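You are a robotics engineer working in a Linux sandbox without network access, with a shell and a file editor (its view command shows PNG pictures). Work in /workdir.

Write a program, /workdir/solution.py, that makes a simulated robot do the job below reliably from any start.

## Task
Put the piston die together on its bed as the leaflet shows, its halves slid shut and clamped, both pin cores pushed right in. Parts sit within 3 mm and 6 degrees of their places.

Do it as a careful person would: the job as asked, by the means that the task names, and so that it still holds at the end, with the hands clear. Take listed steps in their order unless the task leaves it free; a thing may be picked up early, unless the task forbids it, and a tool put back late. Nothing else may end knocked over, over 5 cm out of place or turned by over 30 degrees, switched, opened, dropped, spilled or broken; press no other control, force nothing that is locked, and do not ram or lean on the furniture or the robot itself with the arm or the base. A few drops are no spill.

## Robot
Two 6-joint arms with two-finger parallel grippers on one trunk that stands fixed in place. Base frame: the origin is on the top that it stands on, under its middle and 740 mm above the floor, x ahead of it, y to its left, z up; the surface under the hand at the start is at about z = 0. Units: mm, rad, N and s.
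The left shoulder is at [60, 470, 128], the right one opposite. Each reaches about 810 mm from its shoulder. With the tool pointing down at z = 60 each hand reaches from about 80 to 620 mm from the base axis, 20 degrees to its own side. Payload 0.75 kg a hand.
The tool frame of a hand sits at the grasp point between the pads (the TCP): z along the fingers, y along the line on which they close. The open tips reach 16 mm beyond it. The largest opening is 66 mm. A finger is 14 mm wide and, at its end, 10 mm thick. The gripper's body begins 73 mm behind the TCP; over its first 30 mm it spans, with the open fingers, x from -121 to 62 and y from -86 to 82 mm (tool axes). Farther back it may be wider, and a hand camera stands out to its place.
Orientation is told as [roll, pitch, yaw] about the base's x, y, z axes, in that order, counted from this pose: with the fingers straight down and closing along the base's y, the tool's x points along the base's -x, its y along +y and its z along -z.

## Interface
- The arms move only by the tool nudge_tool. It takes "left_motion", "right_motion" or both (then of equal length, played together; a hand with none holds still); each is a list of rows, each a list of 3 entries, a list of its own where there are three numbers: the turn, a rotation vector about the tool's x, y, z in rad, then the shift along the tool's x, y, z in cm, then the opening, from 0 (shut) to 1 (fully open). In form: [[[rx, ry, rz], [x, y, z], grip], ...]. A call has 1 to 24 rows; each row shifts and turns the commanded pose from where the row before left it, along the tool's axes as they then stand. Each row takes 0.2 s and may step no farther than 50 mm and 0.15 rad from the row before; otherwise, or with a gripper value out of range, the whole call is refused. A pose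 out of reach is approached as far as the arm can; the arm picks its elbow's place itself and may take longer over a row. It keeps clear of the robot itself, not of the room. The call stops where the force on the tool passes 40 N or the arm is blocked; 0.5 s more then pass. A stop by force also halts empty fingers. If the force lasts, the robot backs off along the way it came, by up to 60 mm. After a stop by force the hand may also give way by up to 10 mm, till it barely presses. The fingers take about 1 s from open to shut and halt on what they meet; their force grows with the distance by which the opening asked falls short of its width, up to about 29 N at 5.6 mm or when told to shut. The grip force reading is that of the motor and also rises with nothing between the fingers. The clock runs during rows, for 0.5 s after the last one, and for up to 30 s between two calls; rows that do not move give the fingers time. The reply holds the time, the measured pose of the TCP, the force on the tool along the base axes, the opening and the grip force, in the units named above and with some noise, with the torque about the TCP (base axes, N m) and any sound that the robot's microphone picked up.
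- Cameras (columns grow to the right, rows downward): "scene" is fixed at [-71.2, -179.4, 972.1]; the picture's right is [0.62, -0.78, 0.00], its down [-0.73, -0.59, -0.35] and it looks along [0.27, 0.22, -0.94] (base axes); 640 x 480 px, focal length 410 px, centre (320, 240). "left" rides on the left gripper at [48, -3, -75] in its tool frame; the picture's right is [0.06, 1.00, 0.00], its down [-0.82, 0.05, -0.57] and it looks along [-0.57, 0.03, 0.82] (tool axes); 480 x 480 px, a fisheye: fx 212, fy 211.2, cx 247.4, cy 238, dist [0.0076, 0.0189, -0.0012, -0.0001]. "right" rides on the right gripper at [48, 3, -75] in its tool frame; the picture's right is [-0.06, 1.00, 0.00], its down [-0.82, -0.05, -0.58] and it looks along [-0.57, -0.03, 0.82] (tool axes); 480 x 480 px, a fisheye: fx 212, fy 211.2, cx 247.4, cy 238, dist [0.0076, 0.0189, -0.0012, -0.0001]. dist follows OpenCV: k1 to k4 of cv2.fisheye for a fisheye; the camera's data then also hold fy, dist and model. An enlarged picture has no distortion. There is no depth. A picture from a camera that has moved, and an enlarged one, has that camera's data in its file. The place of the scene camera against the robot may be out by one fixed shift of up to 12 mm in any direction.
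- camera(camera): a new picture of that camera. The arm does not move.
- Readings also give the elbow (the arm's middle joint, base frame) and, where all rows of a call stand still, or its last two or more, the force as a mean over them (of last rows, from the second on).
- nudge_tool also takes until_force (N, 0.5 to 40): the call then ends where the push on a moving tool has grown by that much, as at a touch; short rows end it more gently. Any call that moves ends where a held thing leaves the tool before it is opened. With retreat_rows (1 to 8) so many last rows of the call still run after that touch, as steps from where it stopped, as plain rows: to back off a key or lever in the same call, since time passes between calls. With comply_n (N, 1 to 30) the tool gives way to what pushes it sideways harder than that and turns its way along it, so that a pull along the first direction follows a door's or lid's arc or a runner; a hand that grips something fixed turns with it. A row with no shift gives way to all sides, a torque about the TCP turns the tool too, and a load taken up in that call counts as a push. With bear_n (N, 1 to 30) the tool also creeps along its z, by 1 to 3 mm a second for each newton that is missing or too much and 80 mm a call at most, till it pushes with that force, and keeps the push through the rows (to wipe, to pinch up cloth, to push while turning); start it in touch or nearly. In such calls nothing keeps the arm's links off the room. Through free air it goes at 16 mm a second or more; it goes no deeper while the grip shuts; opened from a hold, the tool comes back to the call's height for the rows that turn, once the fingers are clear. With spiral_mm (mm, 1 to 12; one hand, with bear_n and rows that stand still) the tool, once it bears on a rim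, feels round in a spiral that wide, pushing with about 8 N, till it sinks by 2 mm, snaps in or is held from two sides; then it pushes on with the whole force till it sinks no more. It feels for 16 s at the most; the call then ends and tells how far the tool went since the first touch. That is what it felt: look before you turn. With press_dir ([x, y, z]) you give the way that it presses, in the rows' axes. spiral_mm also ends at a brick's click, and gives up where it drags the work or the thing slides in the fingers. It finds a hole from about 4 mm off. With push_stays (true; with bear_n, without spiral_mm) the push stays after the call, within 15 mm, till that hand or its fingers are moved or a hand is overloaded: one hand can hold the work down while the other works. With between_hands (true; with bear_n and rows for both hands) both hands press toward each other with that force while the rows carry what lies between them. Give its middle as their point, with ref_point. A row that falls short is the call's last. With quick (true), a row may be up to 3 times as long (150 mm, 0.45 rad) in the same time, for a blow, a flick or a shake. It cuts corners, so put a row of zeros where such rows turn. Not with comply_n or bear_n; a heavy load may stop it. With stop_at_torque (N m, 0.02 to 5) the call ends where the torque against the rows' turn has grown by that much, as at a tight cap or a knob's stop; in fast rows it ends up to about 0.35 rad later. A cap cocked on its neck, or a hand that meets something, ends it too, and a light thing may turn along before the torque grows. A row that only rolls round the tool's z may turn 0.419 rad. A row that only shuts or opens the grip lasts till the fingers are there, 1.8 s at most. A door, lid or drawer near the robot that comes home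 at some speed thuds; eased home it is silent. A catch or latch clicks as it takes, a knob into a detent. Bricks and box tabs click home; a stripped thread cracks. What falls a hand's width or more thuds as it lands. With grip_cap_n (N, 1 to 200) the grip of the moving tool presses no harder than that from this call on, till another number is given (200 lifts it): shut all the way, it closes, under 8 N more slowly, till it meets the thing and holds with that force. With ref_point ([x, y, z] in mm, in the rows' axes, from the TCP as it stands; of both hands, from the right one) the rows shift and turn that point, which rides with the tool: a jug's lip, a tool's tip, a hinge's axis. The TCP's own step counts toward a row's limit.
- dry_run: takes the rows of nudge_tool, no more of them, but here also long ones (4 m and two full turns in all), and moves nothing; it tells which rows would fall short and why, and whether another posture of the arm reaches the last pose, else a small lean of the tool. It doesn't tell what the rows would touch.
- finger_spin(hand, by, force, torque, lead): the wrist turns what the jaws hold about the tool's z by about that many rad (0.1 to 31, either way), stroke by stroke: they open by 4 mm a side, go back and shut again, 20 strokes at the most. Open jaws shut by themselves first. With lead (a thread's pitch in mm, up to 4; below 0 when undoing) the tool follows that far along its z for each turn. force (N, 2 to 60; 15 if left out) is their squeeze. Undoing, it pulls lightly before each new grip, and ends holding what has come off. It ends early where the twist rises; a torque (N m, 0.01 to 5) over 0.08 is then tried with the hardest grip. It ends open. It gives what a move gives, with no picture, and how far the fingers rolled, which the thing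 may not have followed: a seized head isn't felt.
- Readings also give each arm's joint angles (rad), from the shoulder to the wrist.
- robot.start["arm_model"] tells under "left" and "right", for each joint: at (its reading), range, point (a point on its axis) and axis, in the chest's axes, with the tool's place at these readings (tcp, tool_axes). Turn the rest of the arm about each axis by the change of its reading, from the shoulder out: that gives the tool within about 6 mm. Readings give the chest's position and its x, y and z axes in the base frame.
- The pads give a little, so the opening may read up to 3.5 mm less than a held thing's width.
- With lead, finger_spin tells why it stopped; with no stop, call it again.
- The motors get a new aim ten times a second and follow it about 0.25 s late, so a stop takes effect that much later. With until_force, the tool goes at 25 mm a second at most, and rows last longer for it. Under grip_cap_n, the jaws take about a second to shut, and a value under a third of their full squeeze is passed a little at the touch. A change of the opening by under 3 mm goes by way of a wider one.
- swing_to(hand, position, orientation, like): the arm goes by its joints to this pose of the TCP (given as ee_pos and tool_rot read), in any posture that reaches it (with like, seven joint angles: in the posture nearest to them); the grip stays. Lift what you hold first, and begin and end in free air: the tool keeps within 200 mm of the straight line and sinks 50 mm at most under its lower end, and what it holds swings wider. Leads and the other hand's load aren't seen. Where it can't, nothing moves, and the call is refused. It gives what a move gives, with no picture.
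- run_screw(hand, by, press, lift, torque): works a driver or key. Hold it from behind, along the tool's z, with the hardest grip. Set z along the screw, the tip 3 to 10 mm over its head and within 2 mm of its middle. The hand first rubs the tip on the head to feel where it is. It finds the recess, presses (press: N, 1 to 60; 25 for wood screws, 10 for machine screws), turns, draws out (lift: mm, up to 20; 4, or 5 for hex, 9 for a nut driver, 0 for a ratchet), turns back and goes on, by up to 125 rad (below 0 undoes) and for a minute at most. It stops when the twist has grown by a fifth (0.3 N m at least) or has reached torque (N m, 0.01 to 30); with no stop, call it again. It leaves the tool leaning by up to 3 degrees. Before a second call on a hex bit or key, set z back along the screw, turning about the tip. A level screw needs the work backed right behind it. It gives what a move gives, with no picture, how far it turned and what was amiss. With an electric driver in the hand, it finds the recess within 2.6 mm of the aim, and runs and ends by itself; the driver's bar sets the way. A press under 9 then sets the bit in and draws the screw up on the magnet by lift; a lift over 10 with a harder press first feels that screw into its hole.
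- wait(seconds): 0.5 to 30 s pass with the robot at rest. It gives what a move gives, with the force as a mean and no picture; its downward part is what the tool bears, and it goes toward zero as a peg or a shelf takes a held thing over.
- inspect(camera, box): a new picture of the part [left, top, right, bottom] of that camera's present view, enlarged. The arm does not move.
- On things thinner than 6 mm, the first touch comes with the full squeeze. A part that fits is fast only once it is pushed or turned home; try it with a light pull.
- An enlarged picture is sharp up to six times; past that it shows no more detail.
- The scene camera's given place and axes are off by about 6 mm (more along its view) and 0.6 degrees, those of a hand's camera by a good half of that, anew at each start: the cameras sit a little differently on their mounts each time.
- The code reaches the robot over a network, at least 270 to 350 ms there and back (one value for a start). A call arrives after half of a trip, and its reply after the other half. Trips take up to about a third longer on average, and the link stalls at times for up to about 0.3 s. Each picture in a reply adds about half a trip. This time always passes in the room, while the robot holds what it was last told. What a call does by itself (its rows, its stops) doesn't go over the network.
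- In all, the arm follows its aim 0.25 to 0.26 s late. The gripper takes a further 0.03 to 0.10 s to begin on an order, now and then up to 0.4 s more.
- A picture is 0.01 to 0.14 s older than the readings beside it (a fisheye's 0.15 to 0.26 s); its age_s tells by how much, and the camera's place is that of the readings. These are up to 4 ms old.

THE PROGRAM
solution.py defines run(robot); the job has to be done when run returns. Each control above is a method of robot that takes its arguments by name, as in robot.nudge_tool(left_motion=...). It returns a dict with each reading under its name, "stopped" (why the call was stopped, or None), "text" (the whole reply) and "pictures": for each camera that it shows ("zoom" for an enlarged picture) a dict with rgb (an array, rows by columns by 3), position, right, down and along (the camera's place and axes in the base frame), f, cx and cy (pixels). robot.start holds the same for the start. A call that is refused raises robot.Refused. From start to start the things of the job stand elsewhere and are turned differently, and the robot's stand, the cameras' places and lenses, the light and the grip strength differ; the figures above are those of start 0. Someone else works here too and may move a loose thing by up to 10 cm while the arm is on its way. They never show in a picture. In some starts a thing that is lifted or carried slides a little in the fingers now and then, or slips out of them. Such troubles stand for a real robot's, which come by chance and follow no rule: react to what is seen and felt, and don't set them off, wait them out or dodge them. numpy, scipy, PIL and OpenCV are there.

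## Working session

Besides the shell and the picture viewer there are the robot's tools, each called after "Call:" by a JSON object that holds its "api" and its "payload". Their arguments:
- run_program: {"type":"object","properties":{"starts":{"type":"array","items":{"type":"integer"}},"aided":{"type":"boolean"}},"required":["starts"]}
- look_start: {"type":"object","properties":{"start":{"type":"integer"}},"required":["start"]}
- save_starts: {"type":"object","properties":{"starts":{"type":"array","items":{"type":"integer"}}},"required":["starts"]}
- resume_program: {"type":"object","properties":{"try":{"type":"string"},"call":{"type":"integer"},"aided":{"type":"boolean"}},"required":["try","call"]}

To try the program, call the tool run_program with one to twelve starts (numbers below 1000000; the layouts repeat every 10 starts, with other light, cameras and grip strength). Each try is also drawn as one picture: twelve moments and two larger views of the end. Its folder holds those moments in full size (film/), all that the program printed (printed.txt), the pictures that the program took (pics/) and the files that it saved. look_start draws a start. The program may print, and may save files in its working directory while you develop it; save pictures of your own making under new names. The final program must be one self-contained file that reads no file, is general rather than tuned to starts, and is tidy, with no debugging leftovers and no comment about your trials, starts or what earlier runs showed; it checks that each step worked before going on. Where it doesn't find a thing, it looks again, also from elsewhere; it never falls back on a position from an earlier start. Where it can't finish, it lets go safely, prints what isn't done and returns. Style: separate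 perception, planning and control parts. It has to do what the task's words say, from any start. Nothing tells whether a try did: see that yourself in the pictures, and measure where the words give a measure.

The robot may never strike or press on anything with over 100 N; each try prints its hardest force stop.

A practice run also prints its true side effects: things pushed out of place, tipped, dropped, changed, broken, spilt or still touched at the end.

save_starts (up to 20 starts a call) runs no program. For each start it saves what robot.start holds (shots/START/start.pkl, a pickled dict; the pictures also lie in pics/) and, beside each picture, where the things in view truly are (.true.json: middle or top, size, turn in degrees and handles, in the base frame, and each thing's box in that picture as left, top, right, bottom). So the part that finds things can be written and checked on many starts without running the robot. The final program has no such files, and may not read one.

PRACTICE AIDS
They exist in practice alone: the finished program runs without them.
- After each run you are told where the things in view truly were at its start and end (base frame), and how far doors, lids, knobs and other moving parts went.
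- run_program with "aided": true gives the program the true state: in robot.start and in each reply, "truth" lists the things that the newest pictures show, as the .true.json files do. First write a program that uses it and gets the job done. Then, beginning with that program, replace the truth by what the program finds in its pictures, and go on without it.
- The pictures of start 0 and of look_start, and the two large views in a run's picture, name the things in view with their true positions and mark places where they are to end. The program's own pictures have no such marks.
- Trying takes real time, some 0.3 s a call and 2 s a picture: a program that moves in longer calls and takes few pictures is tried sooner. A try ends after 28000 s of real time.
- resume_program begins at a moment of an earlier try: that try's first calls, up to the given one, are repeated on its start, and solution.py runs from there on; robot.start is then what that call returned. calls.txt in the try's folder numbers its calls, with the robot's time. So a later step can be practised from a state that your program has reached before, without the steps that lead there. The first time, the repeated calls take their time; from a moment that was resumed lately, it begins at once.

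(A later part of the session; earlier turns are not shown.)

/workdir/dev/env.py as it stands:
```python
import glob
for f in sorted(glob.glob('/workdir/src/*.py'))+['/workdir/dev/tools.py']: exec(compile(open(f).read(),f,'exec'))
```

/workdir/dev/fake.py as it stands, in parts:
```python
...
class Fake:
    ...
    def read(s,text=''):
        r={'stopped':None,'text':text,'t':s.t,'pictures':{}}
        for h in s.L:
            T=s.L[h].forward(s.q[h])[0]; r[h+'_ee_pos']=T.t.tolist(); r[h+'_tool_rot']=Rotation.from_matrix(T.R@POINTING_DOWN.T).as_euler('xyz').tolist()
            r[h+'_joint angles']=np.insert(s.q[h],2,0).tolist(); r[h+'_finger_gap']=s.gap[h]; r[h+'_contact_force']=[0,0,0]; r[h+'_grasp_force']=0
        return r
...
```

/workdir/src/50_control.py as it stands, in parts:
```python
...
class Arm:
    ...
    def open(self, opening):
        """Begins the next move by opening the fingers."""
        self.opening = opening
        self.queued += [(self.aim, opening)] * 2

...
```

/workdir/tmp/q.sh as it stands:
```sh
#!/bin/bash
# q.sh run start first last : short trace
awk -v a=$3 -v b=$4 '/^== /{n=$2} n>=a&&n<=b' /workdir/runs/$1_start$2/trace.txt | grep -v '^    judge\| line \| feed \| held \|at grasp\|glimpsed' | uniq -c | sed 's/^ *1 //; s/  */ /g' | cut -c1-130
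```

Call:
{"api": "run_program", "payload": {"starts": [98,144,145,146,147,148,149,150,151,152,153,154]}}

```text
start 98: the program ran to its end; ended at 972 s after 452 calls; force stops 0; side effects: none; picture: runs/041_start98/film.png
truly, at the start (base frame, mm): side core middle [275.0, 321.0, 28.0], turned 90.0 degrees; side core middle [275.0, 219.0, 28.0], turned -90.0 degrees; wedge core middle [275.0, 270.0, 28.0], turned -90.0 degrees; left die half middle [294.0, 112.0, 24.0], turned -114.0 degrees; die clamp middle [153.0, 97.0, 17.0], turned -103.0 degrees; pin core middle [170.0, 236.0, 15.0], turned 0.0 degrees; dowel middle [206.0, -435.0, 19.0], turned -90.0 degrees; right die half middle [307.0, -226.0, 24.0], turned -85.0 degrees; die clamp middle [66.0, 196.0, 17.0], turned -78.0 degrees; pin core middle [170.0, -336.0, 15.0], turned 180.0 degrees; dowel middle [254.0, -435.0, 19.0], turned -90.0 degrees; ring insert middle [54.0, 287.0, 5.0], turned -64.0 degrees; crown die middle [268.0, -312.0, 12.0], turned -89.0 degrees; feeder sleeve middle [116.0, -161.0, 18.0], turned -113.0 degrees; foam filter middle [-1.0, -204.0, 9.0], turned -109.0 degrees; pouring cup middle [159.0, -253.0, 20.0], turned -99.0 degrees
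truly, at the end (base frame, mm): left die half middle [197.0, -28.0, 46.0], turned -90.0 degrees; die clamp middle [261.0, -50.0, 67.0], turned 90.0 degrees; pin core middle [210.0, -9.0, 42.0], turned 174.0 degrees; dowel middle [240.0, -76.0, 75.0], turned 76.0 degrees; right die half middle [197.0, -72.0, 46.0], turned -90.0 degrees; die clamp middle [133.0, -50.0, 67.0], turned 91.0 degrees; pin core middle [210.0, -90.0, 42.0], turned 6.0 degrees; dowel middle [240.0, -24.0, 75.0], turned -169.0 degrees; crown die middle [215.0, -50.0, 82.0], turned -90.0 degrees; feeder sleeve middle [211.0, -51.0, 98.0], turned -130.0 degrees; pouring cup middle [160.0, -49.0, 90.0], turned -100.0 degrees

start 144: the program ran to its end; ended at 971 s after 438 calls; force stops 0; side effects: none; picture: runs/041_start144/film.png
truly, at the start (base frame, mm): side core middle [275.0, 421.0, 28.0], turned 90.0 degrees; side core middle [275.0, 319.0, 28.0], turned -90.0 degrees; wedge core middle [275.0, 370.0, 28.0], turned -90.0 degrees; left die half middle [184.0, 198.0, 24.0], turned -86.0 degrees; die clamp middle [132.0, 258.0, 17.0], turned -57.0 degrees; pin core middle [170.0, 336.0, 15.0], turned 0.0 degrees; dowel middle [206.0, -335.0, 19.0], turned -90.0 degrees; right die half middle [240.0, -150.0, 24.0], turned -82.0 degrees; die clamp middle [71.0, 179.0, 17.0], turned -84.0 degrees; pin core middle [170.0, -236.0, 15.0], turned 180.0 degrees; dowel middle [254.0, -335.0, 19.0], turned -90.0 degrees; ring insert middle [45.0, 342.0, 5.0], turned -74.0 degrees; crown die middle [346.0, -245.0, 12.0], turned -113.0 degrees; feeder sleeve middle [78.0, -85.0, 18.0], turned -119.0 degrees; foam filter middle [64.0, -156.0, 9.0], turned -86.0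 degrees; pouring cup middle [17.0, -271.0, 20.0], turned -117.0 degrees
truly, at the end (base frame, mm): left die half middle [197.0, 72.0, 46.0], turned -90.0 degrees; die clamp middle [133.0, 49.0, 67.0], turned -90.0 degrees; pin core middle [210.0, 91.0, 42.0], turned 175.0 degrees; dowel middle [239.0, 23.0, 75.0], turned 178.0 degrees; right die half middle [197.0, 28.0, 46.0], turned -90.0 degrees; die clamp middle [261.0, 50.0, 67.0], turned -90.0 degrees; pin core middle [210.0, 9.0, 42.0], turned 5.0 degrees; dowel middle [239.0, 75.0, 75.0], turned 133.0 degrees; crown die middle [214.0, 49.0, 82.0], turned -90.0 degrees; feeder sleeve middle [209.0, 48.0, 98.0], turned -149.0 degrees; pouring cup middle [160.0, 51.0, 90.0], turned -46.0 degrees; leaflet middle [470.0, 99.0, 133.0], turned -96.0 degrees

start 145: the program ran to its end; ended at 903 s after 406 calls; force stops 0; side effects: none; picture: runs/041_start145/film.png
truly, at the start (base frame, mm): side core middle [275.0, 371.0, 28.0], turned 90.0 degrees; side core middle [275.0, 269.0, 28.0], turned -90.0 degrees; wedge core middle [275.0, 320.0, 28.0], turned -90.0 degrees; left die half middle [334.0, 167.0, 24.0], turned -106.0 degrees; die clamp middle [123.0, 200.0, 17.0], turned -56.0 degrees; pin core middle [170.0, 286.0, 15.0], turned 0.0 degrees; dowel middle [206.0, -385.0, 19.0], turned -90.0 degrees; right die half middle [205.0, -201.0, 24.0], turned -97.0 degrees; die clamp middle [129.0, 146.0, 17.0], turned -63.0 degrees; pin core middle [170.0, -286.0, 15.0], turned 180.0 degrees; dowel middle [254.0, -385.0, 19.0], turned -90.0 degrees; ring insert middle [20.0, 279.0, 5.0], turned -76.0 degrees; crown die middle [340.0, -246.0, 12.0], turned -91.0 degrees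; feeder sleeve middle [45.0, -88.0, 18.0], turned -59.0 degrees; foam filter middle [37.0, -261.0, 9.0], turned -91.0 degrees; pouring cup middle [95.0, -292.0, 20.0], turned -86.0 degrees
truly, at the end (base frame, mm): left die half middle [197.0, 23.0, 46.0], turned -90.0 degrees; die clamp middle [133.0, 1.0, 67.0], turned -90.0 degrees; pin core middle [210.0, 41.0, 42.0], turned 173.0 degrees; dowel middle [239.0, -26.0, 75.0], turned 48.0 degrees; right die half middle [197.0, -22.0, 46.0], turned -90.0 degrees; die clamp middle [261.0, 0.0, 67.0], turned -90.0 degrees; pin core middle [210.0, -41.0, 42.0], turned 6.0 degrees; dowel middle [239.0, 26.0, 75.0], turned 104.0 degrees; crown die middle [214.0, 1.0, 82.0], turned -91.0 degrees; feeder sleeve middle [210.0, 1.0, 98.0], turned 161.0 degrees; pouring cup middle [161.0, 1.0, 90.0], turned 126.0 degrees; leaflet middle [510.0, -131.0, 133.0], turned -89.0 degrees

start 146: the program ran to its end; ended at 948 s after 403 calls; force stops 0; side effects: none; picture: runs/041_start146/film.png
truly, at the start (base frame, mm): side core middle [275.0, 421.0, 28.0], turned 90.0 degrees; side core middle [275.0, 319.0, 28.0], turned -90.0 degrees; wedge core middle [275.0, 370.0, 28.0], turned -90.0 degrees; left die half middle [169.0, 210.0, 24.0], turned -117.0 degrees; die clamp middle [81.0, 109.0, 17.0], turned -116.0 degrees; pin core middle [170.0, 336.0, 15.0], turned 0.0 degrees; dowel middle [206.0, -335.0, 19.0], turned -90.0 degrees; right die half middle [193.0, -116.0, 24.0], turned -51.0 degrees; die clamp middle [12.0, 235.0, 17.0], turned -93.0 degrees; pin core middle [170.0, -236.0, 15.0], turned 180.0 degrees; dowel middle [254.0, -335.0, 19.0], turned -90.0 degrees; ring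 insert middle [67.0, 321.0, 5.0], turned -58.0 degrees; crown die middle [357.0, -198.0, 12.0], turned -107.0 degrees; feeder sleeve middle [57.0, -68.0, 18.0], turned -106.0 degrees; foam filter middle [59.0, -183.0, 9.0], turned -72.0 degrees; pouring cup middle [96.0, -291.0, 20.0], turned -110.0 degrees
truly, at the end (base frame, mm): left die half middle [197.0, 72.0, 46.0], turned -90.0 degrees; die clamp middle [262.0, 49.0, 67.0], turned -91.0 degrees; pin core middle [210.0, 90.0, 42.0], turned 174.0 degrees; dowel middle [239.0, 24.0, 75.0], turned 178.0 degrees; right die half middle [197.0, 28.0, 46.0], turned -90.0 degrees; die clamp middle [133.0, 50.0, 67.0], turned 89.0 degrees; pin core middle [210.0, 10.0, 42.0], turned 6.0 degrees; dowel middle [239.0, 76.0, 75.0], turned -147.0 degrees; crown die middle [214.0, 51.0, 82.0], turned -90.0 degrees; feeder sleeve middle [210.0, 51.0, 98.0], turned 135.0 degrees; pouring cup middle [161.0, 50.0, 90.0], turned -38.0 degrees; leaflet middle [457.0, 128.0, 133.0], turned -103.0 degrees

start 147: the program ran to its end; ended at 1049 s after 472 calls; force stops 0; side effects: none; picture: runs/041_start147/film.png
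truly, at the start (base frame, mm): side core middle [275.0, 321.0, 28.0], turned 90.0 degrees; side core middle [275.0, 219.0, 28.0], turned -90.0 degrees; wedge core middle [275.0, 270.0, 28.0], turned -90.0 degrees; left die half middle [324.0, 134.0, 24.0], turned -102.0 degrees; die clamp middle [34.0, 119.0, 17.0], turned -114.0 degrees; pin core middle [170.0, 236.0, 15.0], turned 0.0 degrees; dowel middle [206.0, -435.0, 19.0], turned -90.0 degrees; right die half middle [338.0, -133.0, 24.0], turned -129.0 degrees; die clamp middle [142.0, 152.0, 17.0], turned -88.0 degrees; pin core middle [170.0, -336.0, 15.0], turned 180.0 degrees; dowel middle [254.0, -435.0, 19.0], turned -90.0 degrees; ring insert middle [44.0, 246.0, 5.0], turned -100.0 degrees; crown die middle [358.0, -320.0, 12.0], turned -61.0 degrees; feeder sleeve middle [-13.0, -93.0, 18.0], turned -66.0 degrees; foam filter middle [140.0, -176.0, 9.0], turned -122.0 degrees; pouring cup middle [12.0, -313.0, 20.0], turned -96.0 degrees
truly, at the end (base frame, mm): left die half middle [197.0, -27.0, 46.0], turned -89.0 degrees; die clamp middle [132.0, -50.0, 67.0], turned 91.0 degrees; pin core middle [210.0, -9.0, 42.0], turned 88.0 degrees; dowel middle [240.0, -75.0, 75.0], turned 107.0 degrees; right die half middle [197.0, -72.0, 46.0], turned -89.0 degrees; die clamp middle [263.0, -49.0, 67.0], turned -89.0 degrees; pin core middle [210.0, -90.0, 42.0], turned 7.0 degrees; dowel middle [239.0, -23.0, 75.0], turned 88.0 degrees; crown die middle [215.0, -49.0, 82.0], turned -89.0 degrees; feeder sleeve middle [211.0, -50.0, 98.0], turned -105.0 degrees; pouring cup middle [161.0, -49.0, 90.0], turned -79.0 degrees; leaflet middle [546.0, -109.0, 133.0], turned -90.0 degrees

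start 148: the program ran to its end; ended at 946 s after 422 calls; force stops 0; side effects: none; picture: runs/041_start148/film.png
truly, at the start (base frame, mm): side core middle [275.0, 321.0, 28.0], turned 90.0 degrees; side core middle [275.0, 219.0, 28.0], turned -90.0 degrees; wedge core middle [275.0, 270.0, 28.0], turned -90.0 degrees; left die half middle [294.0, 112.0, 24.0], turned -114.0 degrees; die clamp middle [153.0, 97.0, 17.0], turned -103.0 degrees; pin core middle [170.0, 236.0, 15.0], turned 0.0 degrees; dowel middle [206.0, -435.0, 19.0], turned -90.0 degrees; right die half middle [307.0, -226.0, 24.0], turned -85.0 degrees; die clamp middle [66.0, 196.0, 17.0], turned -78.0 degrees; pin core middle [170.0, -336.0, 15.0], turned 180.0 degrees; dowel middle [254.0, -435.0, 19.0], turned -90.0 degrees; ring insert middle [54.0, 287.0, 5.0], turned -64.0 degrees; crown die middle [268.0, -312.0, 12.0], turned -89.0 degrees; feeder sleeve middle [116.0, -161.0, 18.0], turned -113.0 degrees; foam filter middle [-1.0, -204.0, 9.0], turned -109.0 degrees; pouring cup middle [159.0, -253.0, 20.0], turned -99.0 degrees
truly, at the end (base frame, mm): left die half middle [197.0, -28.0, 46.0], turned -90.0 degrees; die clamp middle [260.0, -50.0, 67.0], turned 90.0 degrees; pin core middle [210.0, -9.0, 42.0], turned 174.0 degrees; dowel middle [239.0, -75.0, 75.0], turned 62.0 degrees; right die half middle [197.0, -72.0, 46.0], turned -90.0 degrees; die clamp middle [133.0, -51.0, 67.0], turned 90.0 degrees; pin core middle [210.0, -90.0, 42.0], turned 82.0 degrees; dowel middle [239.0, -23.0, 75.0], turned 179.0 degrees; crown die middle [215.0, -49.0, 82.0], turned -90.0 degrees; feeder sleeve middle [211.0, -48.0, 98.0], turned -133.0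 degrees; pouring cup middle [160.0, -49.0, 90.0], turned -98.0 degrees

start 149: the program ran to its end; ended at 968 s after 421 calls; force stops 0; side effects: none; picture: runs/041_start149/film.png
truly, at the start (base frame, mm): side core middle [275.0, 371.0, 28.0], turned 90.0 degrees; side core middle [275.0, 269.0, 28.0], turned -90.0 degrees; wedge core middle [275.0, 320.0, 28.0], turned -90.0 degrees; left die half middle [181.0, 186.0, 24.0], turned -81.0 degrees; die clamp middle [11.0, 130.0, 17.0], turned -71.0 degrees; pin core middle [170.0, 286.0, 15.0], turned 0.0 degrees; dowel middle [206.0, -385.0, 19.0], turned -90.0 degrees; right die half middle [211.0, -169.0, 24.0], turned -81.0 degrees; die clamp middle [89.0, 276.0, 17.0], turned -67.0 degrees; pin core middle [170.0, -286.0, 15.0], turned 180.0 degrees; dowel middle [254.0, -385.0, 19.0], turned -90.0 degrees; ring insert middle [14.0, 276.0, 5.0], turned -119.0 degrees; crown die middle [316.0, -291.0, 12.0], turned -115.0 degrees; feeder sleeve middle [70.0, -37.0, 18.0], turned -101.0 degrees; foam filter middle [75.0, -228.0, 9.0], turned -90.0 degrees; pouring cup middle [11.0, -238.0, 20.0], turned -77.0 degrees
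truly, at the end (base frame, mm): left die half middle [197.0, 22.0, 46.0], turned -90.0 degrees; die clamp middle [260.0, 0.0, 67.0], turned 90.0 degrees; pin core middle [210.0, 41.0, 42.0], turned 174.0 degrees; dowel middle [239.0, -26.0, 75.0], turned 120.0 degrees; right die half middle [197.0, -22.0, 46.0], turned -90.0 degrees; die clamp middle [133.0, 0.0, 67.0], turned 90.0 degrees; pin core middle [210.0, -41.0, 42.0], turned 8.0 degrees; dowel middle [239.0, 26.0, 75.0], turned 150.0 degrees; crown die middle [215.0, 0.0, 82.0], turned -90.0 degrees; feeder sleeve middle [211.0, -1.0, 98.0], turned 82.0 degrees; pouring cup middle [161.0, 0.0, 90.0], turned -74.0 degrees; leaflet middle [504.0, 91.0, 133.0], turned -97.0 degrees

start 150: the program ran to its end; ended at 959 s after 415 calls; force stops 0; side effects: none; picture: runs/041_start150/film.png
truly, at the start (base frame, mm): side core middle [275.0, 421.0, 28.0], turned 90.0 degrees; side core middle [275.0, 319.0, 28.0], turned -90.0 degrees; wedge core middle [275.0, 370.0, 28.0], turned -90.0 degrees; left die half middle [235.0, 186.0, 24.0], turned -103.0 degrees; die clamp middle [69.0, 140.0, 17.0], turned -73.0 degrees; pin core middle [170.0, 336.0, 15.0], turned 0.0 degrees; dowel middle [206.0, -335.0, 19.0], turned -90.0 degrees; right die half middle [268.0, -100.0, 24.0], turned -106.0 degrees; die clamp middle [108.0, 283.0, 17.0], turned -94.0 degrees; pin core middle [170.0, -236.0, 15.0], turned 180.0 degrees; dowel middle [254.0, -335.0, 19.0], turned -90.0 degrees; ring insert middle [32.0, 334.0, 5.0], turned -81.0 degrees; crown die middle [368.0, -226.0, 12.0], turned -96.0 degrees; feeder sleeve middle [9.0, -105.0, 18.0], turned -66.0 degrees; foam filter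 middle [8.0, -162.0, 9.0], turned -98.0 degrees; pouring cup middle [41.0, -274.0, 20.0], turned -121.0 degrees
truly, at the end (base frame, mm): left die half middle [197.0, 73.0, 46.0], turned -90.0 degrees; die clamp middle [261.0, 50.0, 67.0], turned -91.0 degrees; pin core middle [211.0, 91.0, 42.0], turned 174.0 degrees; dowel middle [239.0, 25.0, 75.0], turned 150.0 degrees; right die half middle [197.0, 28.0, 46.0], turned -90.0 degrees; die clamp middle [134.0, 50.0, 67.0], turned 90.0 degrees; pin core middle [210.0, 10.0, 42.0], turned 6.0 degrees; dowel middle [239.0, 76.0, 75.0], turned 134.0 degrees; crown die middle [214.0, 50.0, 82.0], turned -90.0 degrees; feeder sleeve middle [210.0, 50.0, 98.0], turned -179.0 degrees; pouring cup middle [160.0, 50.0, 90.0], turned -44.0 degrees; leaflet middle [509.0, 110.0, 133.0], turned -83.0 degrees

start 151: the program ran to its end; ended at 991 s after 451 calls; force stops 0; side effects: none; picture: runs/041_start151/film.png
truly, at the start (base frame, mm): side core middle [275.0, 371.0, 28.0], turned 90.0 degrees; side core middle [275.0, 269.0, 28.0], turned -90.0 degrees; wedge core middle [275.0, 320.0, 28.0], turned -90.0 degrees; left die half middle [304.0, 185.0, 24.0], turned -96.0 degrees; die clamp middle [52.0, 81.0, 17.0], turned -101.0 degrees; pin core middle [170.0, 286.0, 15.0], turned 0.0 degrees; dowel middle [206.0, -385.0, 19.0], turned -90.0 degrees; right die half middle [333.0, -164.0, 24.0], turned -102.0 degrees; die clamp middle [-8.0, 141.0, 17.0], turned -90.0 degrees; pin core middle [170.0, -286.0, 15.0], turned 180.0 degrees; dowel middle [254.0, -385.0, 19.0], turned -90.0 degrees; ring insert middle [103.0, 224.0, 5.0], turned -122.0 degrees; crown die middle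 [355.0, -307.0, 12.0], turned -54.0 degrees; feeder sleeve middle [26.0, -114.0, 18.0], turned -111.0 degrees; foam filter middle [130.0, -162.0, 9.0], turned -69.0 degrees; pouring cup middle [14.0, -309.0, 20.0], turned -88.0 degrees
truly, at the end (base frame, mm): left die half middle [197.0, 22.0, 46.0], turned -90.0 degrees; die clamp middle [260.0, 1.0, 67.0], turned -90.0 degrees; pin core middle [210.0, 41.0, 42.0], turned 174.0 degrees; dowel middle [239.0, -25.0, 75.0], turned 136.0 degrees; right die half middle [197.0, -22.0, 46.0], turned -90.0 degrees; die clamp middle [133.0, 0.0, 67.0], turned -90.0 degrees; pin core middle [210.0, -41.0, 42.0], turned 2.0 degrees; dowel middle [239.0, 26.0, 75.0], turned -104.0 degrees; crown die middle [215.0, 1.0, 82.0], turned -90.0 degrees; feeder sleeve middle [211.0, 1.0, 98.0], turned 129.0 degrees; pouring cup middle [160.0, 1.0, 90.0], turned -69.0 degrees

start 152: the program ran to its end; ended at 1072 s after 482 calls; force stops 0; side effects: none; picture: runs/041_start152/film.png
truly, at the start (base frame, mm): side core middle [275.0, 421.0, 28.0], turned 90.0 degrees; side core middle [275.0, 319.0, 28.0], turned -90.0 degrees; wedge core middle [275.0, 370.0, 28.0], turned -90.0 degrees; left die half middle [237.0, 210.0, 24.0], turned -60.0 degrees; die clamp middle [85.0, 176.0, 17.0], turned -121.0 degrees; pin core middle [170.0, 336.0, 15.0], turned 0.0 degrees; dowel middle [206.0, -335.0, 19.0], turned -90.0 degrees; right die half middle [295.0, -109.0, 24.0], turned -82.0 degrees; die clamp middle [132.0, 187.0, 17.0], turned -113.0 degrees; pin core middle [170.0, -236.0, 15.0], turned 180.0 degrees; dowel middle [254.0, -335.0, 19.0], turned -90.0 degrees; ring insert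 middle [27.0, 300.0, 5.0], turned -85.0 degrees; crown die middle [336.0, -219.0, 12.0], turned -74.0 degrees; feeder sleeve middle [37.0, -109.0, 18.0], turned -129.0 degrees; foam filter middle [1.0, -161.0, 9.0], turned -112.0 degrees; pouring cup middle [0.0, -291.0, 20.0], turned -122.0 degrees
truly, at the end (base frame, mm): left die half middle [197.0, 72.0, 46.0], turned -90.0 degrees; die clamp middle [133.0, 50.0, 67.0], turned 90.0 degrees; pin core middle [210.0, 91.0, 42.0], turned 175.0 degrees; dowel middle [239.0, 24.0, 75.0], turned 124.0 degrees; right die half middle [197.0, 28.0, 46.0], turned -90.0 degrees; die clamp middle [264.0, 50.0, 67.0], turned -90.0 degrees; pin core middle [210.0, 10.0, 42.0], turned 7.0 degrees; dowel middle [239.0, 76.0, 75.0], turned -74.0 degrees; crown die middle [215.0, 50.0, 82.0], turned -90.0 degrees; feeder sleeve middle [210.0, 50.0, 98.0], turned 121.0 degrees; pouring cup middle [160.0, 51.0, 90.0], turned -44.0 degrees; leaflet middle [533.0, 50.0, 133.0], turned -96.0 degrees

start 153: the program ran to its end; ended at 930 s after 417 calls; force stops 0; side effects: none; picture: runs/041_start153/film.png
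truly, at the start (base frame, mm): side core middle [275.0, 421.0, 28.0], turned 90.0 degrees; side core middle [275.0, 319.0, 28.0], turned -90.0 degrees; wedge core middle [275.0, 370.0, 28.0], turned -90.0 degrees; left die half middle [300.0, 192.0, 24.0], turned -117.0 degrees; die clamp middle [183.0, 204.0, 17.0], turned -98.0 degrees; pin core middle [170.0, 336.0, 15.0], turned 0.0 degrees; dowel middle [206.0, -335.0, 19.0], turned -90.0 degrees; right die half middle [219.0, -113.0, 24.0], turned -57.0 degrees; die clamp middle [1.0, 219.0, 17.0], turned -116.0 degrees; pin core middle [170.0, -236.0, 15.0], turned 180.0 degrees; dowel middle [254.0, -335.0, 19.0], turned -90.0 degrees; ring insert middle [121.0, 260.0, 5.0], turned -54.0 degrees; crown die middle [340.0, -249.0, 12.0], turned -66.0 degrees; feeder sleeve middle [49.0, -140.0, 18.0], turned -63.0 degrees; foam filter middle [99.0, -180.0, 9.0], turned -80.0 degrees; pouring cup middle [92.0, -257.0, 20.0], turned -66.0 degrees
truly, at the end (base frame, mm): left die half middle [197.0, 72.0, 46.0], turned -90.0 degrees; die clamp middle [261.0, 49.0, 67.0], turned -90.0 degrees; pin core middle [211.0, 90.0, 42.0], turned 174.0 degrees; dowel middle [239.0, 24.0, 75.0], turned -135.0 degrees; right die half middle [197.0, 28.0, 46.0], turned -90.0 degrees; die clamp middle [133.0, 50.0, 67.0], turned 89.0 degrees; pin core middle [210.0, 9.0, 42.0], turned 85.0 degrees; dowel middle [240.0, 76.0, 75.0], turned -120.0 degrees; crown die middle [215.0, 50.0, 82.0], turned -90.0 degrees; feeder sleeve middle [211.0, 51.0, 98.0], turned 12.0 degrees; pouring cup middle [160.0, 50.0, 90.0], turned 3.0 degrees; leaflet middle [515.0, 152.0, 133.0], turned -91.0 degrees

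start 154: the program ran to its end; ended at 1022 s after 447 calls; force stops 0; side effects: none; picture: runs/041_start154/film.png
truly, at the start (base frame, mm): side core middle [275.0, 421.0, 28.0], turned 90.0 degrees; side core middle [275.0, 319.0, 28.0], turned -90.0 degrees; wedge core middle [275.0, 370.0, 28.0], turned -90.0 degrees; left die half middle [184.0, 198.0, 24.0], turned -86.0 degrees; die clamp middle [132.0, 258.0, 17.0], turned -57.0 degrees; pin core middle [170.0, 336.0, 15.0], turned 0.0 degrees; dowel middle [206.0, -335.0, 19.0], turned -90.0 degrees; right die half middle [240.0, -150.0, 24.0], turned -82.0 degrees; die clamp middle [71.0, 179.0, 17.0], turned -84.0 degrees; pin core middle [170.0, -236.0, 15.0], turned 180.0 degrees; dowel middle [254.0, -335.0, 19.0], turned -90.0 degrees; ring insert middle [45.0, 342.0, 5.0], turned -74.0 degrees; crown die middle [346.0, -245.0, 12.0], turned -113.0 degrees; feeder sleeve middle [78.0, -85.0, 18.0], turned -119.0 degrees; foam filter middle [64.0, -156.0, 9.0], turned -86.0 degrees; pouring cup middle [17.0, -271.0, 20.0], turned -117.0 degrees
truly, at the end (base frame, mm): left die half middle [197.0, 73.0, 46.0], turned -90.0 degrees; die clamp middle [133.0, 50.0, 67.0], turned 90.0 degrees; pin core middle [210.0, 92.0, 42.0], turned 174.0 degrees; dowel middle [239.0, 25.0, 75.0], turned -179.0 degrees; right die half middle [197.0, 28.0, 46.0], turned -90.0 degrees; die clamp middle [261.0, 51.0, 67.0], turned -90.0 degrees; pin core middle [210.0, 10.0, 42.0], turned 85.0 degrees; dowel middle [240.0, 77.0, 75.0], turned -133.0 degrees; crown die middle [215.0, 52.0, 82.0], turned -91.0 degrees; feeder sleeve middle [211.0, 52.0, 98.0], turned -149.0 degrees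; pouring cup middle [161.0, 51.0, 90.0], turned -34.0 degrees; leaflet middle [470.0, 100.0, 133.0], turned -96.0 degrees
```

```bash
cd /workdir; for s in 152 147; do echo "--- $s"; awk '/^== /{n=$2} n==5' runs/041_start$s/trace.txt | cut -c1-150; done; for s in 98 144 145 146 147 148 149 150 151 152 153 154; do echo "$s: $(grep -v '^ \|^==\|^drops\|^end\|^The die' runs/041_start$s/trace.txt | tr '\n' ';') $(grep -c '!!' runs/041_start$s/trace.txt)"; done
```

```text
--- 152
== 5 far clamp at call 166 t=370 wall=564 cpu=73
  [169] grasp left 4.03 30.00 0.10 0.00 far clamp
  [174] at grasp [-1.15 -0.15  0.41]
  [181] line 4.40 [2.02 0.47 0.  ] 1.06
  [183] line 3.70 [2.08 0.81 0.  ] 0.79
  [185] line 2.86 [1.17 0.57 0.  ] 0.99
  [186] feed 13.72 [1.14 0.48 0.  ] [ 0.1 -0.6  0.7]
  [187] centre 7.29 [1.06 0.   0.  ]
  [188] centre 5.71 [1.09 0.16 0.  ]
  [189] centre 3.49 [0.46 0.12 0.  ]
  [190] feed -0.82 [ 0.1   0.58 -0.  ] [-0.1 -0.4 11. ]
    judge [0.96 0.76]
  [192] done [ 0.36  0.09 -0.61] 0.45
--- 147
== 5 far clamp at call 144 t=327 wall=524 cpu=59
  [146] grasp left 7.87 15.80 9.98 10.00 far clamp
  [151] at grasp [-0.24  1.47  0.96]
  [153] look failed
  [158] line 7.35 [0.16 0.15 0.  ] 0.28
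  [159] feed 16.32 [ 0.77 -1.13  0.  ] [ 0.4 -0.4  1.4]
  [160] feed 13.79 [ 0.84 -1.45  0.  ] [ 0.3 -1.6  0.3]
  [161] centre 8.66 [ 0.83 -1.04  0.  ]
  [162] centre 7.03 [-0.   -0.34  0.  ]
  [163] feed 0.33 [-0.38 -0.32  0.  ] [ 1.7 -3.3  8.2]
    judge [0.96 0.81]
  [165] done [-0.25  0.2   0.1 ] 1.32
98: foam filter: the foam filter isn't where it was; 0
144: ring insert: the ring insert slipped out of the fingers; 1
145:  0
146:  0
147: near clamp: the clamp slipped out of the fingers; 1
148:  0
149:  0
150:  0
151: right pin core: the pin core slipped out of the fingers;ring insert: the ring insert isn't where it was; 1
152: wedge core: the wedge core slipped out of the fingers; 1
153: left pin core: something keeps the fingers from the pin core; 1
154:  0
```

```bash
cd /workdir; cat tmp/done.py; python tmp/done.py 041
```

```text
import sys,re,glob,collections,numpy as np
np.set_printoptions(precision=1,suppress=True,linewidth=220,floatmode='fixed')
rows=collections.defaultdict(list)
for pat in sys.argv[1:]:
  for d in sorted(glob.glob(f'/workdir/runs/{pat}*')):
    seat=None
    for l in open(d+'/trace.txt').read().split('\n'):
        m=re.match(r'== (\d+) (.*) at call',l)
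        if m: seat=(int(m[1]),m[2]); cur={}; rows[seat].append(cur); continue
        m=re.search(r'\] (done|feed|line) ([-\d.]*) ?\[([^\]]*)\] ?([-\d.]*)',l)
        if m and seat: cur[m[1]]=np.array(m[3].split(),float); cur[m[1]+'x']=float(m[2] or m[4] or 0)
for seat in sorted(rows):
    r=[c for c in rows[seat] if 'done' in c and 'feed' in c]
    f=lambda k:np.array([c[k] for c in r])
    print(f'{seat[0]:2d} {seat[1][:15]:15s} line',f('line').mean(0),'feed',f('feed').mean(0),f('feed').std(0),f'left {f("feedx").mean():.1f}','done',f('done').mean(0),f('done').std(0),np.abs(f('done')).max(0),f'turn {f("donex").max():.1f}')
 0 right side core line [-0.3  0.1  0.0] feed [ 0.0 -0.3  0.0] [0.3 0.2 0.0] left 0.2 done [-0.0 -0.1  0.6] [0.2 0.2 0.5] [0.5 0.4 1.5] turn 2.1
 1 left side core  line [0.2 0.0 0.0] feed [-0.2 -0.4  0.0] [0.2 0.4 0.0] left 0.5 done [ 0.0 -0.1  0.6] [0.1 0.3 0.6] [0.2 0.7 1.6] turn 2.5
 2 wedge core      line [ 0.1 -0.1  0.0] feed [ 0.1 -1.5  0.0] [0.2 0.5 0.0] left 0.4 done [0.0 0.1 0.7] [0.1 0.1 0.2] [0.2 0.3 1.0] turn 1.6
 3 left half       line [0.1 0.2 0.0] feed [ 0.2 -0.9  0.0] [0.5 1.0 0.0] left 0.2 done [ 0.4 -0.4  0.3] [0.4 0.2 0.2] [1.0 0.7 0.8] turn 1.7
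 4 right half      line [-0.2 -0.3  0.0] feed [0.1 0.0 0.0] [0.5 0.7 0.0] left 0.2 done [0.4 0.2 0.0] [0.3 0.2 0.2] [0.8 0.5 0.3] turn 0.5
 5 far clamp       line [-0.0 -0.1  0.0] feed [ 0.0 -0.2  0.0] [0.3 0.4 0.0] left -0.2 done [0.2 0.1 0.1] [0.3 0.4 0.4] [0.8 1.1 0.8] turn 1.6
 6 near clamp      line [0.2 0.1 0.0] feed [ 0.2 -0.3  0.0] [0.5 0.4 0.0] left -0.0 done [ 0.6  0.0 -0.8] [0.6 0.4 0.9] [1.3 0.6 1.8] turn 2.2
 7 left pin core   line [ 0.0  0.0 -0.3] feed [ 0.3  0.0 -0.4] [0.4 0.0 0.4] left 0.0 done [-0.0  0.6  0.0] [0.2 0.2 0.0] [0.6 1.0 0.1] turn 2.6
 8 right pin core  line [ 0.2 -0.0 -0.1] feed [ 0.4  0.0 -0.6] [0.3 0.0 0.5] left 0.2 done [ 0.1 -0.5  0.0] [0.2 0.3 0.0] [0.5 1.1 0.1] turn 2.4
 9 ring insert     line [ 0.1 -0.1  0.0] feed [ 0.3 -0.3  0.0] [0.9 0.3 0.0] left 6.3 done [-0.1 -0.3  0.6] [0.3 0.4 0.7] [0.5 1.0 1.8] turn 2.0
10 left dowel      line [0.0 0.1 0.0] feed [0.2 0.5 0.0] [0.3 0.4 0.0] left 0.0 done [0.0 0.2 0.6] [0.2 0.2 0.3] [0.3 0.5 1.0] turn 1.2
11 right dowel     line [ 0.1 -0.2  0.0] feed [0.2 0.2 0.0] [0.4 0.6 0.0] left 0.4 done [-0.1  0.1  0.5] [0.1 0.2 0.3] [0.3 0.5 1.0] turn 0.9
12 foam filter     line [-0.0 -0.1  0.0] feed [-0.4 -0.1  0.0] [0.3 0.5 0.0] left -0.0 done [-0.5 -0.1  0.8] [0.2 0.4 0.3] [0.8 0.8 1.2] turn 1.5
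13 crown die       line [ 0.2 -0.0  0.0] feed [0.1 0.2 0.0] [0.4 0.7 0.0] left 0.6 done [ 0.4 -0.0  0.4] [0.3 0.7 0.4] [1.1 1.2 1.0] turn 1.0
14 pouring cup     line [-0.1 -0.0  0.0] feed [0.1 0.9 0.0] [0.5 0.6 0.0] left 0.6 done [0.1 0.5 0.8] [0.3 0.5 0.2] [0.6 1.2 1.1] turn 0.6
15 feeder sleeve   line [ 0.1  0.1 -0.0] feed [-0.3  0.0 -0.0] [0.3 0.6 0.0] left -0.6 done [-0.3 -0.2 -0.3] [0.2 0.3 0.2] [0.5 0.6 0.7] turn 1.0/workdir/tmp/done.py:15: RuntimeWarning: Mean of empty slice.
  print(f'{seat[0]:2d} {seat[1][:15]:15s} line',f('line').mean(0),'feed',f('feed').mean(0),f('feed').std(0),f'left {f("feedx").mean():.1f}','done',f('done').mean(0),f('done').std(0),np.abs(f('done')).max(0),f'turn {f("donex").max():.1f}')
numpy/_core/_methods.py:144: RuntimeWarning: invalid value encountered in scalar divide
  ret = ret.dtype.type(ret / rcount)
numpy/_core/_methods.py:222: RuntimeWarning: Degrees of freedom <= 0 for slice
  ret = _var(a, axis=axis, dtype=dtype, out=out, ddof=ddof,
numpy/_core/_methods.py:180: RuntimeWarning: invalid value encountered in divide
  arrmean = um.true_divide(arrmean, div, out=arrmean,
numpy/_core/_methods.py:214: RuntimeWarning: invalid value encountered in scalar divide
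  ret = ret.dtype.type(ret / rcount)
Traceback (most recent call last):
  File "/workdir/tmp/done.py", line 15, in <module>
    print(f'{seat[0]:2d} {seat[1][:15]:15s} line',f('line').mean(0),'feed',f('feed').mean(0),f('feed').std(0),f'left {f("feedx").mean():.1f}','done',f('done').mean(0),f('done').std(0),np.abs(f('done')).max(0),f'turn {f("donex").max():.1f}')
                                                                                                                                                                                        ~~~~~~~~~~~~~~~~~~~~~^^^
ValueError: zero-size array to reduction operation maximum which has no identity
```

```bash
cd /workdir; cat > tmp/track.py <<'P'
import sys,pickle,re,numpy as np
np.set_printoptions(precision=1,suppress=True,linewidth=200)
run,name=sys.argv[1],sys.argv[2]
for s in sys.argv[3:]:
    d=f'/workdir/runs/{run}_start{s}'; S=pickle.load(open(d+'/states.pkl','rb'))
    marks=[(int(m[2]),m[1]) for m in re.finditer(r'== (\d+) .* at call (\d+)',open(d+'/trace.txt').read())]
    last={}; out={}
    for c in sorted(S):
        for i,n,(t,R),f in S[c]['things']:
            if n==name and f and (i not in last or np.linalg.norm(t-last[i])>0.7):
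                last[i]=t; out.setdefault(i,[]).append(f"{[m for k,m in marks if k<c][-1]}@{c}:{t[0]:.1f},{t[1]:.1f},{t[2]:.1f}")
    for i in out: print(s,i,' '.join(out[i]))
P
python tmp/track.py 041 clamp 152 147 146 148 150
```

```text
152 16 6@195:260.2,62.8,49.1 8@251:260.2,63.0,49.9 9@290:259.4,62.7,49.7 9@302:258.7,63.0,50.2 10@316:259.3,63.1,49.5 10@318:259.5,63.4,48.8 10@322:259.7,63.7,48.1 11@365:260.5,63.8,47.7 11@366:261.4,63.3,48.7 11@368:261.9,62.8,49.3 13@413:262.0,62.3,49.8 15@462:262.7,62.4,50.3 16@477:261.9,62.4,50.4
152 15 7@217:131.8,59.8,50.4 10@315:132.0,59.2,50.1 12@386:132.2,59.7,51.0 12@390:131.5,59.6,51.2
147 15 6@169:255.8,-49.9,49.8 9@280:254.8,-50.1,49.7 9@299:256.1,-50.2,50.7 9@305:257.3,-50.2,51.3 10@319:257.6,-49.9,50.7 10@323:257.3,-49.8,49.8 11@342:258.3,-49.6,50.5 13@408:258.2,-49.2,49.9 15@444:257.6,-49.7,50.3 16@467:258.4,-49.6,50.3
147 16 7@210:127.0,-52.7,49.9 12@364:127.2,-53.5,50.4 12@367:127.7,-53.5,49.5 12@380:128.0,-53.6,48.9 14@420:127.3,-54.1,49.2
146 16 6@147:266.2,50.0,50.1 9@251:265.6,50.4,50.5 10@276:266.9,50.2,51.0 11@295:267.1,49.8,50.3
146 15 7@168:138.6,48.8,48.8 12@317:138.9,48.8,49.9 12@318:139.3,49.1,48.8 14@363:138.7,48.8,49.2 14@366:138.5,49.1,49.9
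148 16 6@164:264.1,-45.4,50.1 9@260:263.2,-45.5,50.5 10@292:262.6,-45.5,51.4 11@313:263.5,-45.6,50.8 11@327:263.9,-45.3,49.9 15@405:263.6,-45.0,50.5
148 15 7@184:137.2,-49.9,48.6 12@339:137.5,-49.9,49.8
150 15 6@154:259.5,49.8,49.5 9@236:258.8,49.6,49.6 9@244:259.0,49.7,48.9 10@257:258.5,49.9,49.6 10@258:258.9,49.9,50.2 11@286:259.5,49.8,50.8 12@308:259.4,49.4,50.1 13@343:259.0,49.4,49.3 16@402:259.3,49.6,50.0
150 16 7@176:132.4,45.1,48.2 12@308:133.2,44.9,49.3 12@309:132.4,44.7,49.8 12@315:132.3,44.3,50.4 13@333:132.3,45.4,50.3
```

```bash
cd /workdir; tmp/q.sh 041 152 6 15; cat tmp/raw.py; cat tmp/v.py
```

```text
== 6 near clamp at call 192 t=422 wall=615 cpu=78
 [193] grasp left 4.54 15.80 0.16 0.00 near clamp
 [208] centre 8.03 [ 0.84 -0.17 0. ]
 [209] centre 5.57 [ 0.93 -0.44 0. ]
 [210] centre 3.25 [0.88 0.35 0. ]
 [211] centre 1.98 [0.31 0.5 0. ]
 [214] done [0.26 0.51 0.6 ] 0.23
== 7 left pin core at call 214 t=466 wall=657 cpu=81
 [215] grasp left 8.93 21.20 0.60 15.00 left pin core
 [247] done [0.02 0.68 0.01] 0.33
== 8 right pin core at call 247 t=526 wall=727 cpu=88
 [249] grasp right 8.77 21.20 0.38 15.00 right pin core
 [274] done [-0.12 -0.44 0. ] 0.46
== 9 ring insert at call 274 t=580 wall=788 cpu=94
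 [276] grasp left 11.46 51.80 0.05 0.00 ring insert
 [285] look failed
 [299] pressed [-0.27 -0.11 0.21] [-0.7 -1.1 9.1]
 [302] done [-0.2 -0.78 1.42] 1.70
== 10 left dowel at call 302 t=652 wall=863 cpu=102
 [304] grasp right 7.64 9.90 9.83 10.00 left dowel
 [332] fed 6.17 [1.06 1.78 0. ]
 [350] done [ 0.29 -0.21 0.13] 0.73
== 11 right dowel at call 350 t=744 wall=989 cpu=121
 [351] grasp right 3.40 9.90 0.49 0.00 right dowel
 [372] done [-0.2 0.2 0.58] 0.94
== 12 foam filter at call 372 t=795 wall=1048 cpu=128
 [373] grasp right 7.03 24.00 0.00 0.00 foam filter
 [399] done [-0.36 0.53 1.19] 1.18
== 13 crown die at call 399 t=854 wall=1127 cpu=137
 [400] grasp right 6.31 37.70 0.07 0.00 crown die
 [407] look failed
 [422] done [0.45 0.1 0.86] 0.45
== 14 pouring cup at call 422 t=903 wall=1198 cpu=148
 [423] grasp right 4.33 41.50 0.02 0.00 pouring cup
 [432] look failed
 [449] done [-0.34 1.03 0.99] 0.46
== 15 feeder sleeve at call 449 t=978 wall=1297 cpu=159
 [450] grasp right 6.69 26.10 10.23 8.68 feeder sleeve
 [457] look failed
 [473] done [-0.43 -0.42 -0.46] 0.32
# raw.py RUN start:call ... : plain pictures
import sys; exec(open('/workdir/dev/env.py').read())
ims=[]; Rs={}
for a in sys.argv[2:]:
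    s,c=a.split(':'); R=Rs.setdefault(s,None) or Run(int(sys.argv[1]),s); Rs[s]=R; c=min(R.states,key=lambda k:abs(k-int(c)))
    im=np.ascontiguousarray(cv2.resize(gam(R.picture(c).rgb,.8),(480,480))); cv2.putText(im,f'{s}:{c}',(4,16),0,.5,(255,255,0),1); ims.append(im)
n=3 if len(ims)>4 else 2
while len(ims)%n: ims.append(ims[0]*0)
cv2.imwrite('/workdir/tmp/m.png',np.vstack([np.hstack(ims[i:i+n]) for i in range(0,len(ims),n)])[...,::-1])
# v.py RUN[:start] calls... : raw + dotted overlay, enlarged 
import sys; exec(open('/workdir/dev/env.py').read())
a=sys.argv[1].split(':'); R=Run(int(a[0]),*(a[1:])); ims=[]
for c in sys.argv[2:]:
    c,*cr=map(int,c.split(',')); x,y,s=cr or (0,0,480)
    v=R.view(c)
    for b in v[2]: b.placement.information=None
    v[1].information=None
    ps=fit([v],(3,),7)[0]; k=640/s
    im=cv2.resize(gam(v[0].rgb,.65)[y:y+s,x:x+s],(640,640),interpolation=cv2.INTER_CUBIC)
    for u in ps.pixels(): cv2.circle(im,tuple(np.rint((u+.5-[x,y])*k-.5).astype(int).tolist()),1,(0,255,0),-1)
    cv2.putText(im,str(c),(4,16),0,.5,(255,255,0),1); ims.append(im)
n=min(len(ims),2 if len(ims)<=4 else 3)
while len(ims)%n: ims.append(ims[0]*0)
cv2.imwrite('/workdir/tmp/m.png',np.vstack([np.hstack(ims[i:i+n]) for i in range(0,len(ims),n)])[...,::-1])
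```

```bash
cd /workdir; python - <<'P'
import pickle
for s in (152,147):
    S=pickle.load(open(f'runs/041_start{s}/states.pkl','rb')); print([c for c in S if 280<c<325])
P
awk '/^== /{n=$2} n==9' runs/041_start147/trace.txt | cut -c1-150;  awk '/^== /{n=$2} n==9' runs/041_start152/trace.txt | cut -c1-150; python tmp/v.py 41:152 290 294 298 302 316 318
```

```text
[281, 285, 289, 290, 292, 294, 298, 302, 306, 308, 312, 315, 316, 318, 320, 322, 324]
[282, 284, 287, 292, 294, 299, 301, 305, 310, 312, 315, 318, 319, 321, 323]
== 9 ring insert at call 266 t=583 wall=803 cpu=91
  [268] grasp left 11.58 51.80 0.07 0.00 ring insert
  [274] at grasp [-1.06 -0.75  0.2 ]
  [276] look failed
  [276] held True  [-0.24  0.23  0.46] [-0.07 -0.65 -0.24] 50.6
  [282] held True  [ 0.01 -0.11  0.12] [-0.63  0.92 -0.34] 50.6
  [282] line 4.45 [ 0.21 -0.44  0.  ] 1.04
  [283] feed 8.56 [ 3.03 -0.15  0.  ] [ 0.5 -4.8  8.2]
  [284] fed 8.45 [2.92 0.1  0.  ]
  [288] pressed [-3.52  0.47 -3.09] [ 2.2 -6.4  0.8]
  [289] pressed [-3.24  0.62 -0.35] [ 2.1 -5.5  4.3]
    judge [0.48 0.46]
    judge [0.49 0.42]
    judge [0.48 0.44]
    judge [0.39 0.53]
  [292] done [-0.1  -1.05  2.47] 1.71
  [295] pressed [-3.46 -0.02 -1.06] [ 2.5 -7.3  0.9]
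  [296] pressed [-3.61 -0.26 -0.36] [ 1.9 -3.6  5.3]
    judge [0.52 0.54]
    judge [0.55 0.49]
    judge [0.45 0.53]
    judge [0.38 0.55]
  [299] done [-0.01 -1.07  2.83] 2.06
  [302] pressed [-1.17 -1.04 -0.23] [ 2.2 -6.   2.4]
    judge [0.85 0.57]
  [305] done [ 0.24 -0.35  0.65] 0.90
== 9 ring insert at call 274 t=580 wall=788 cpu=94
  [276] grasp left 11.46 51.80 0.05 0.00 ring insert
  [282] at grasp [ 0.02  1.98 -1.21]
  [283] at grasp [-0.65  0.52 -0.57]
  [285] look failed
  [285] held True  [-0.01  0.22  0.6 ] [ 0.03 -0.88 -0.65] 50.8
  [292] held True  [ 0.1   0.07 -0.4 ] [ 0.27  1.54 -0.17] 50.8
  [292] line 6.94 [-1.83 -1.65  0.  ] 1.84
  [294] line 3.20 [0.24 0.29 0.  ] 0.80
  [295] feed 5.96 [-0.11 -0.19  0.  ] [-0.5 -0.4  1.6]
  [299] pressed [-0.27 -0.11  0.21] [-0.7 -1.1  9.1]
    judge [0.84 0.63]
  [302] done [-0.2  -0.78  1.42] 1.70
```

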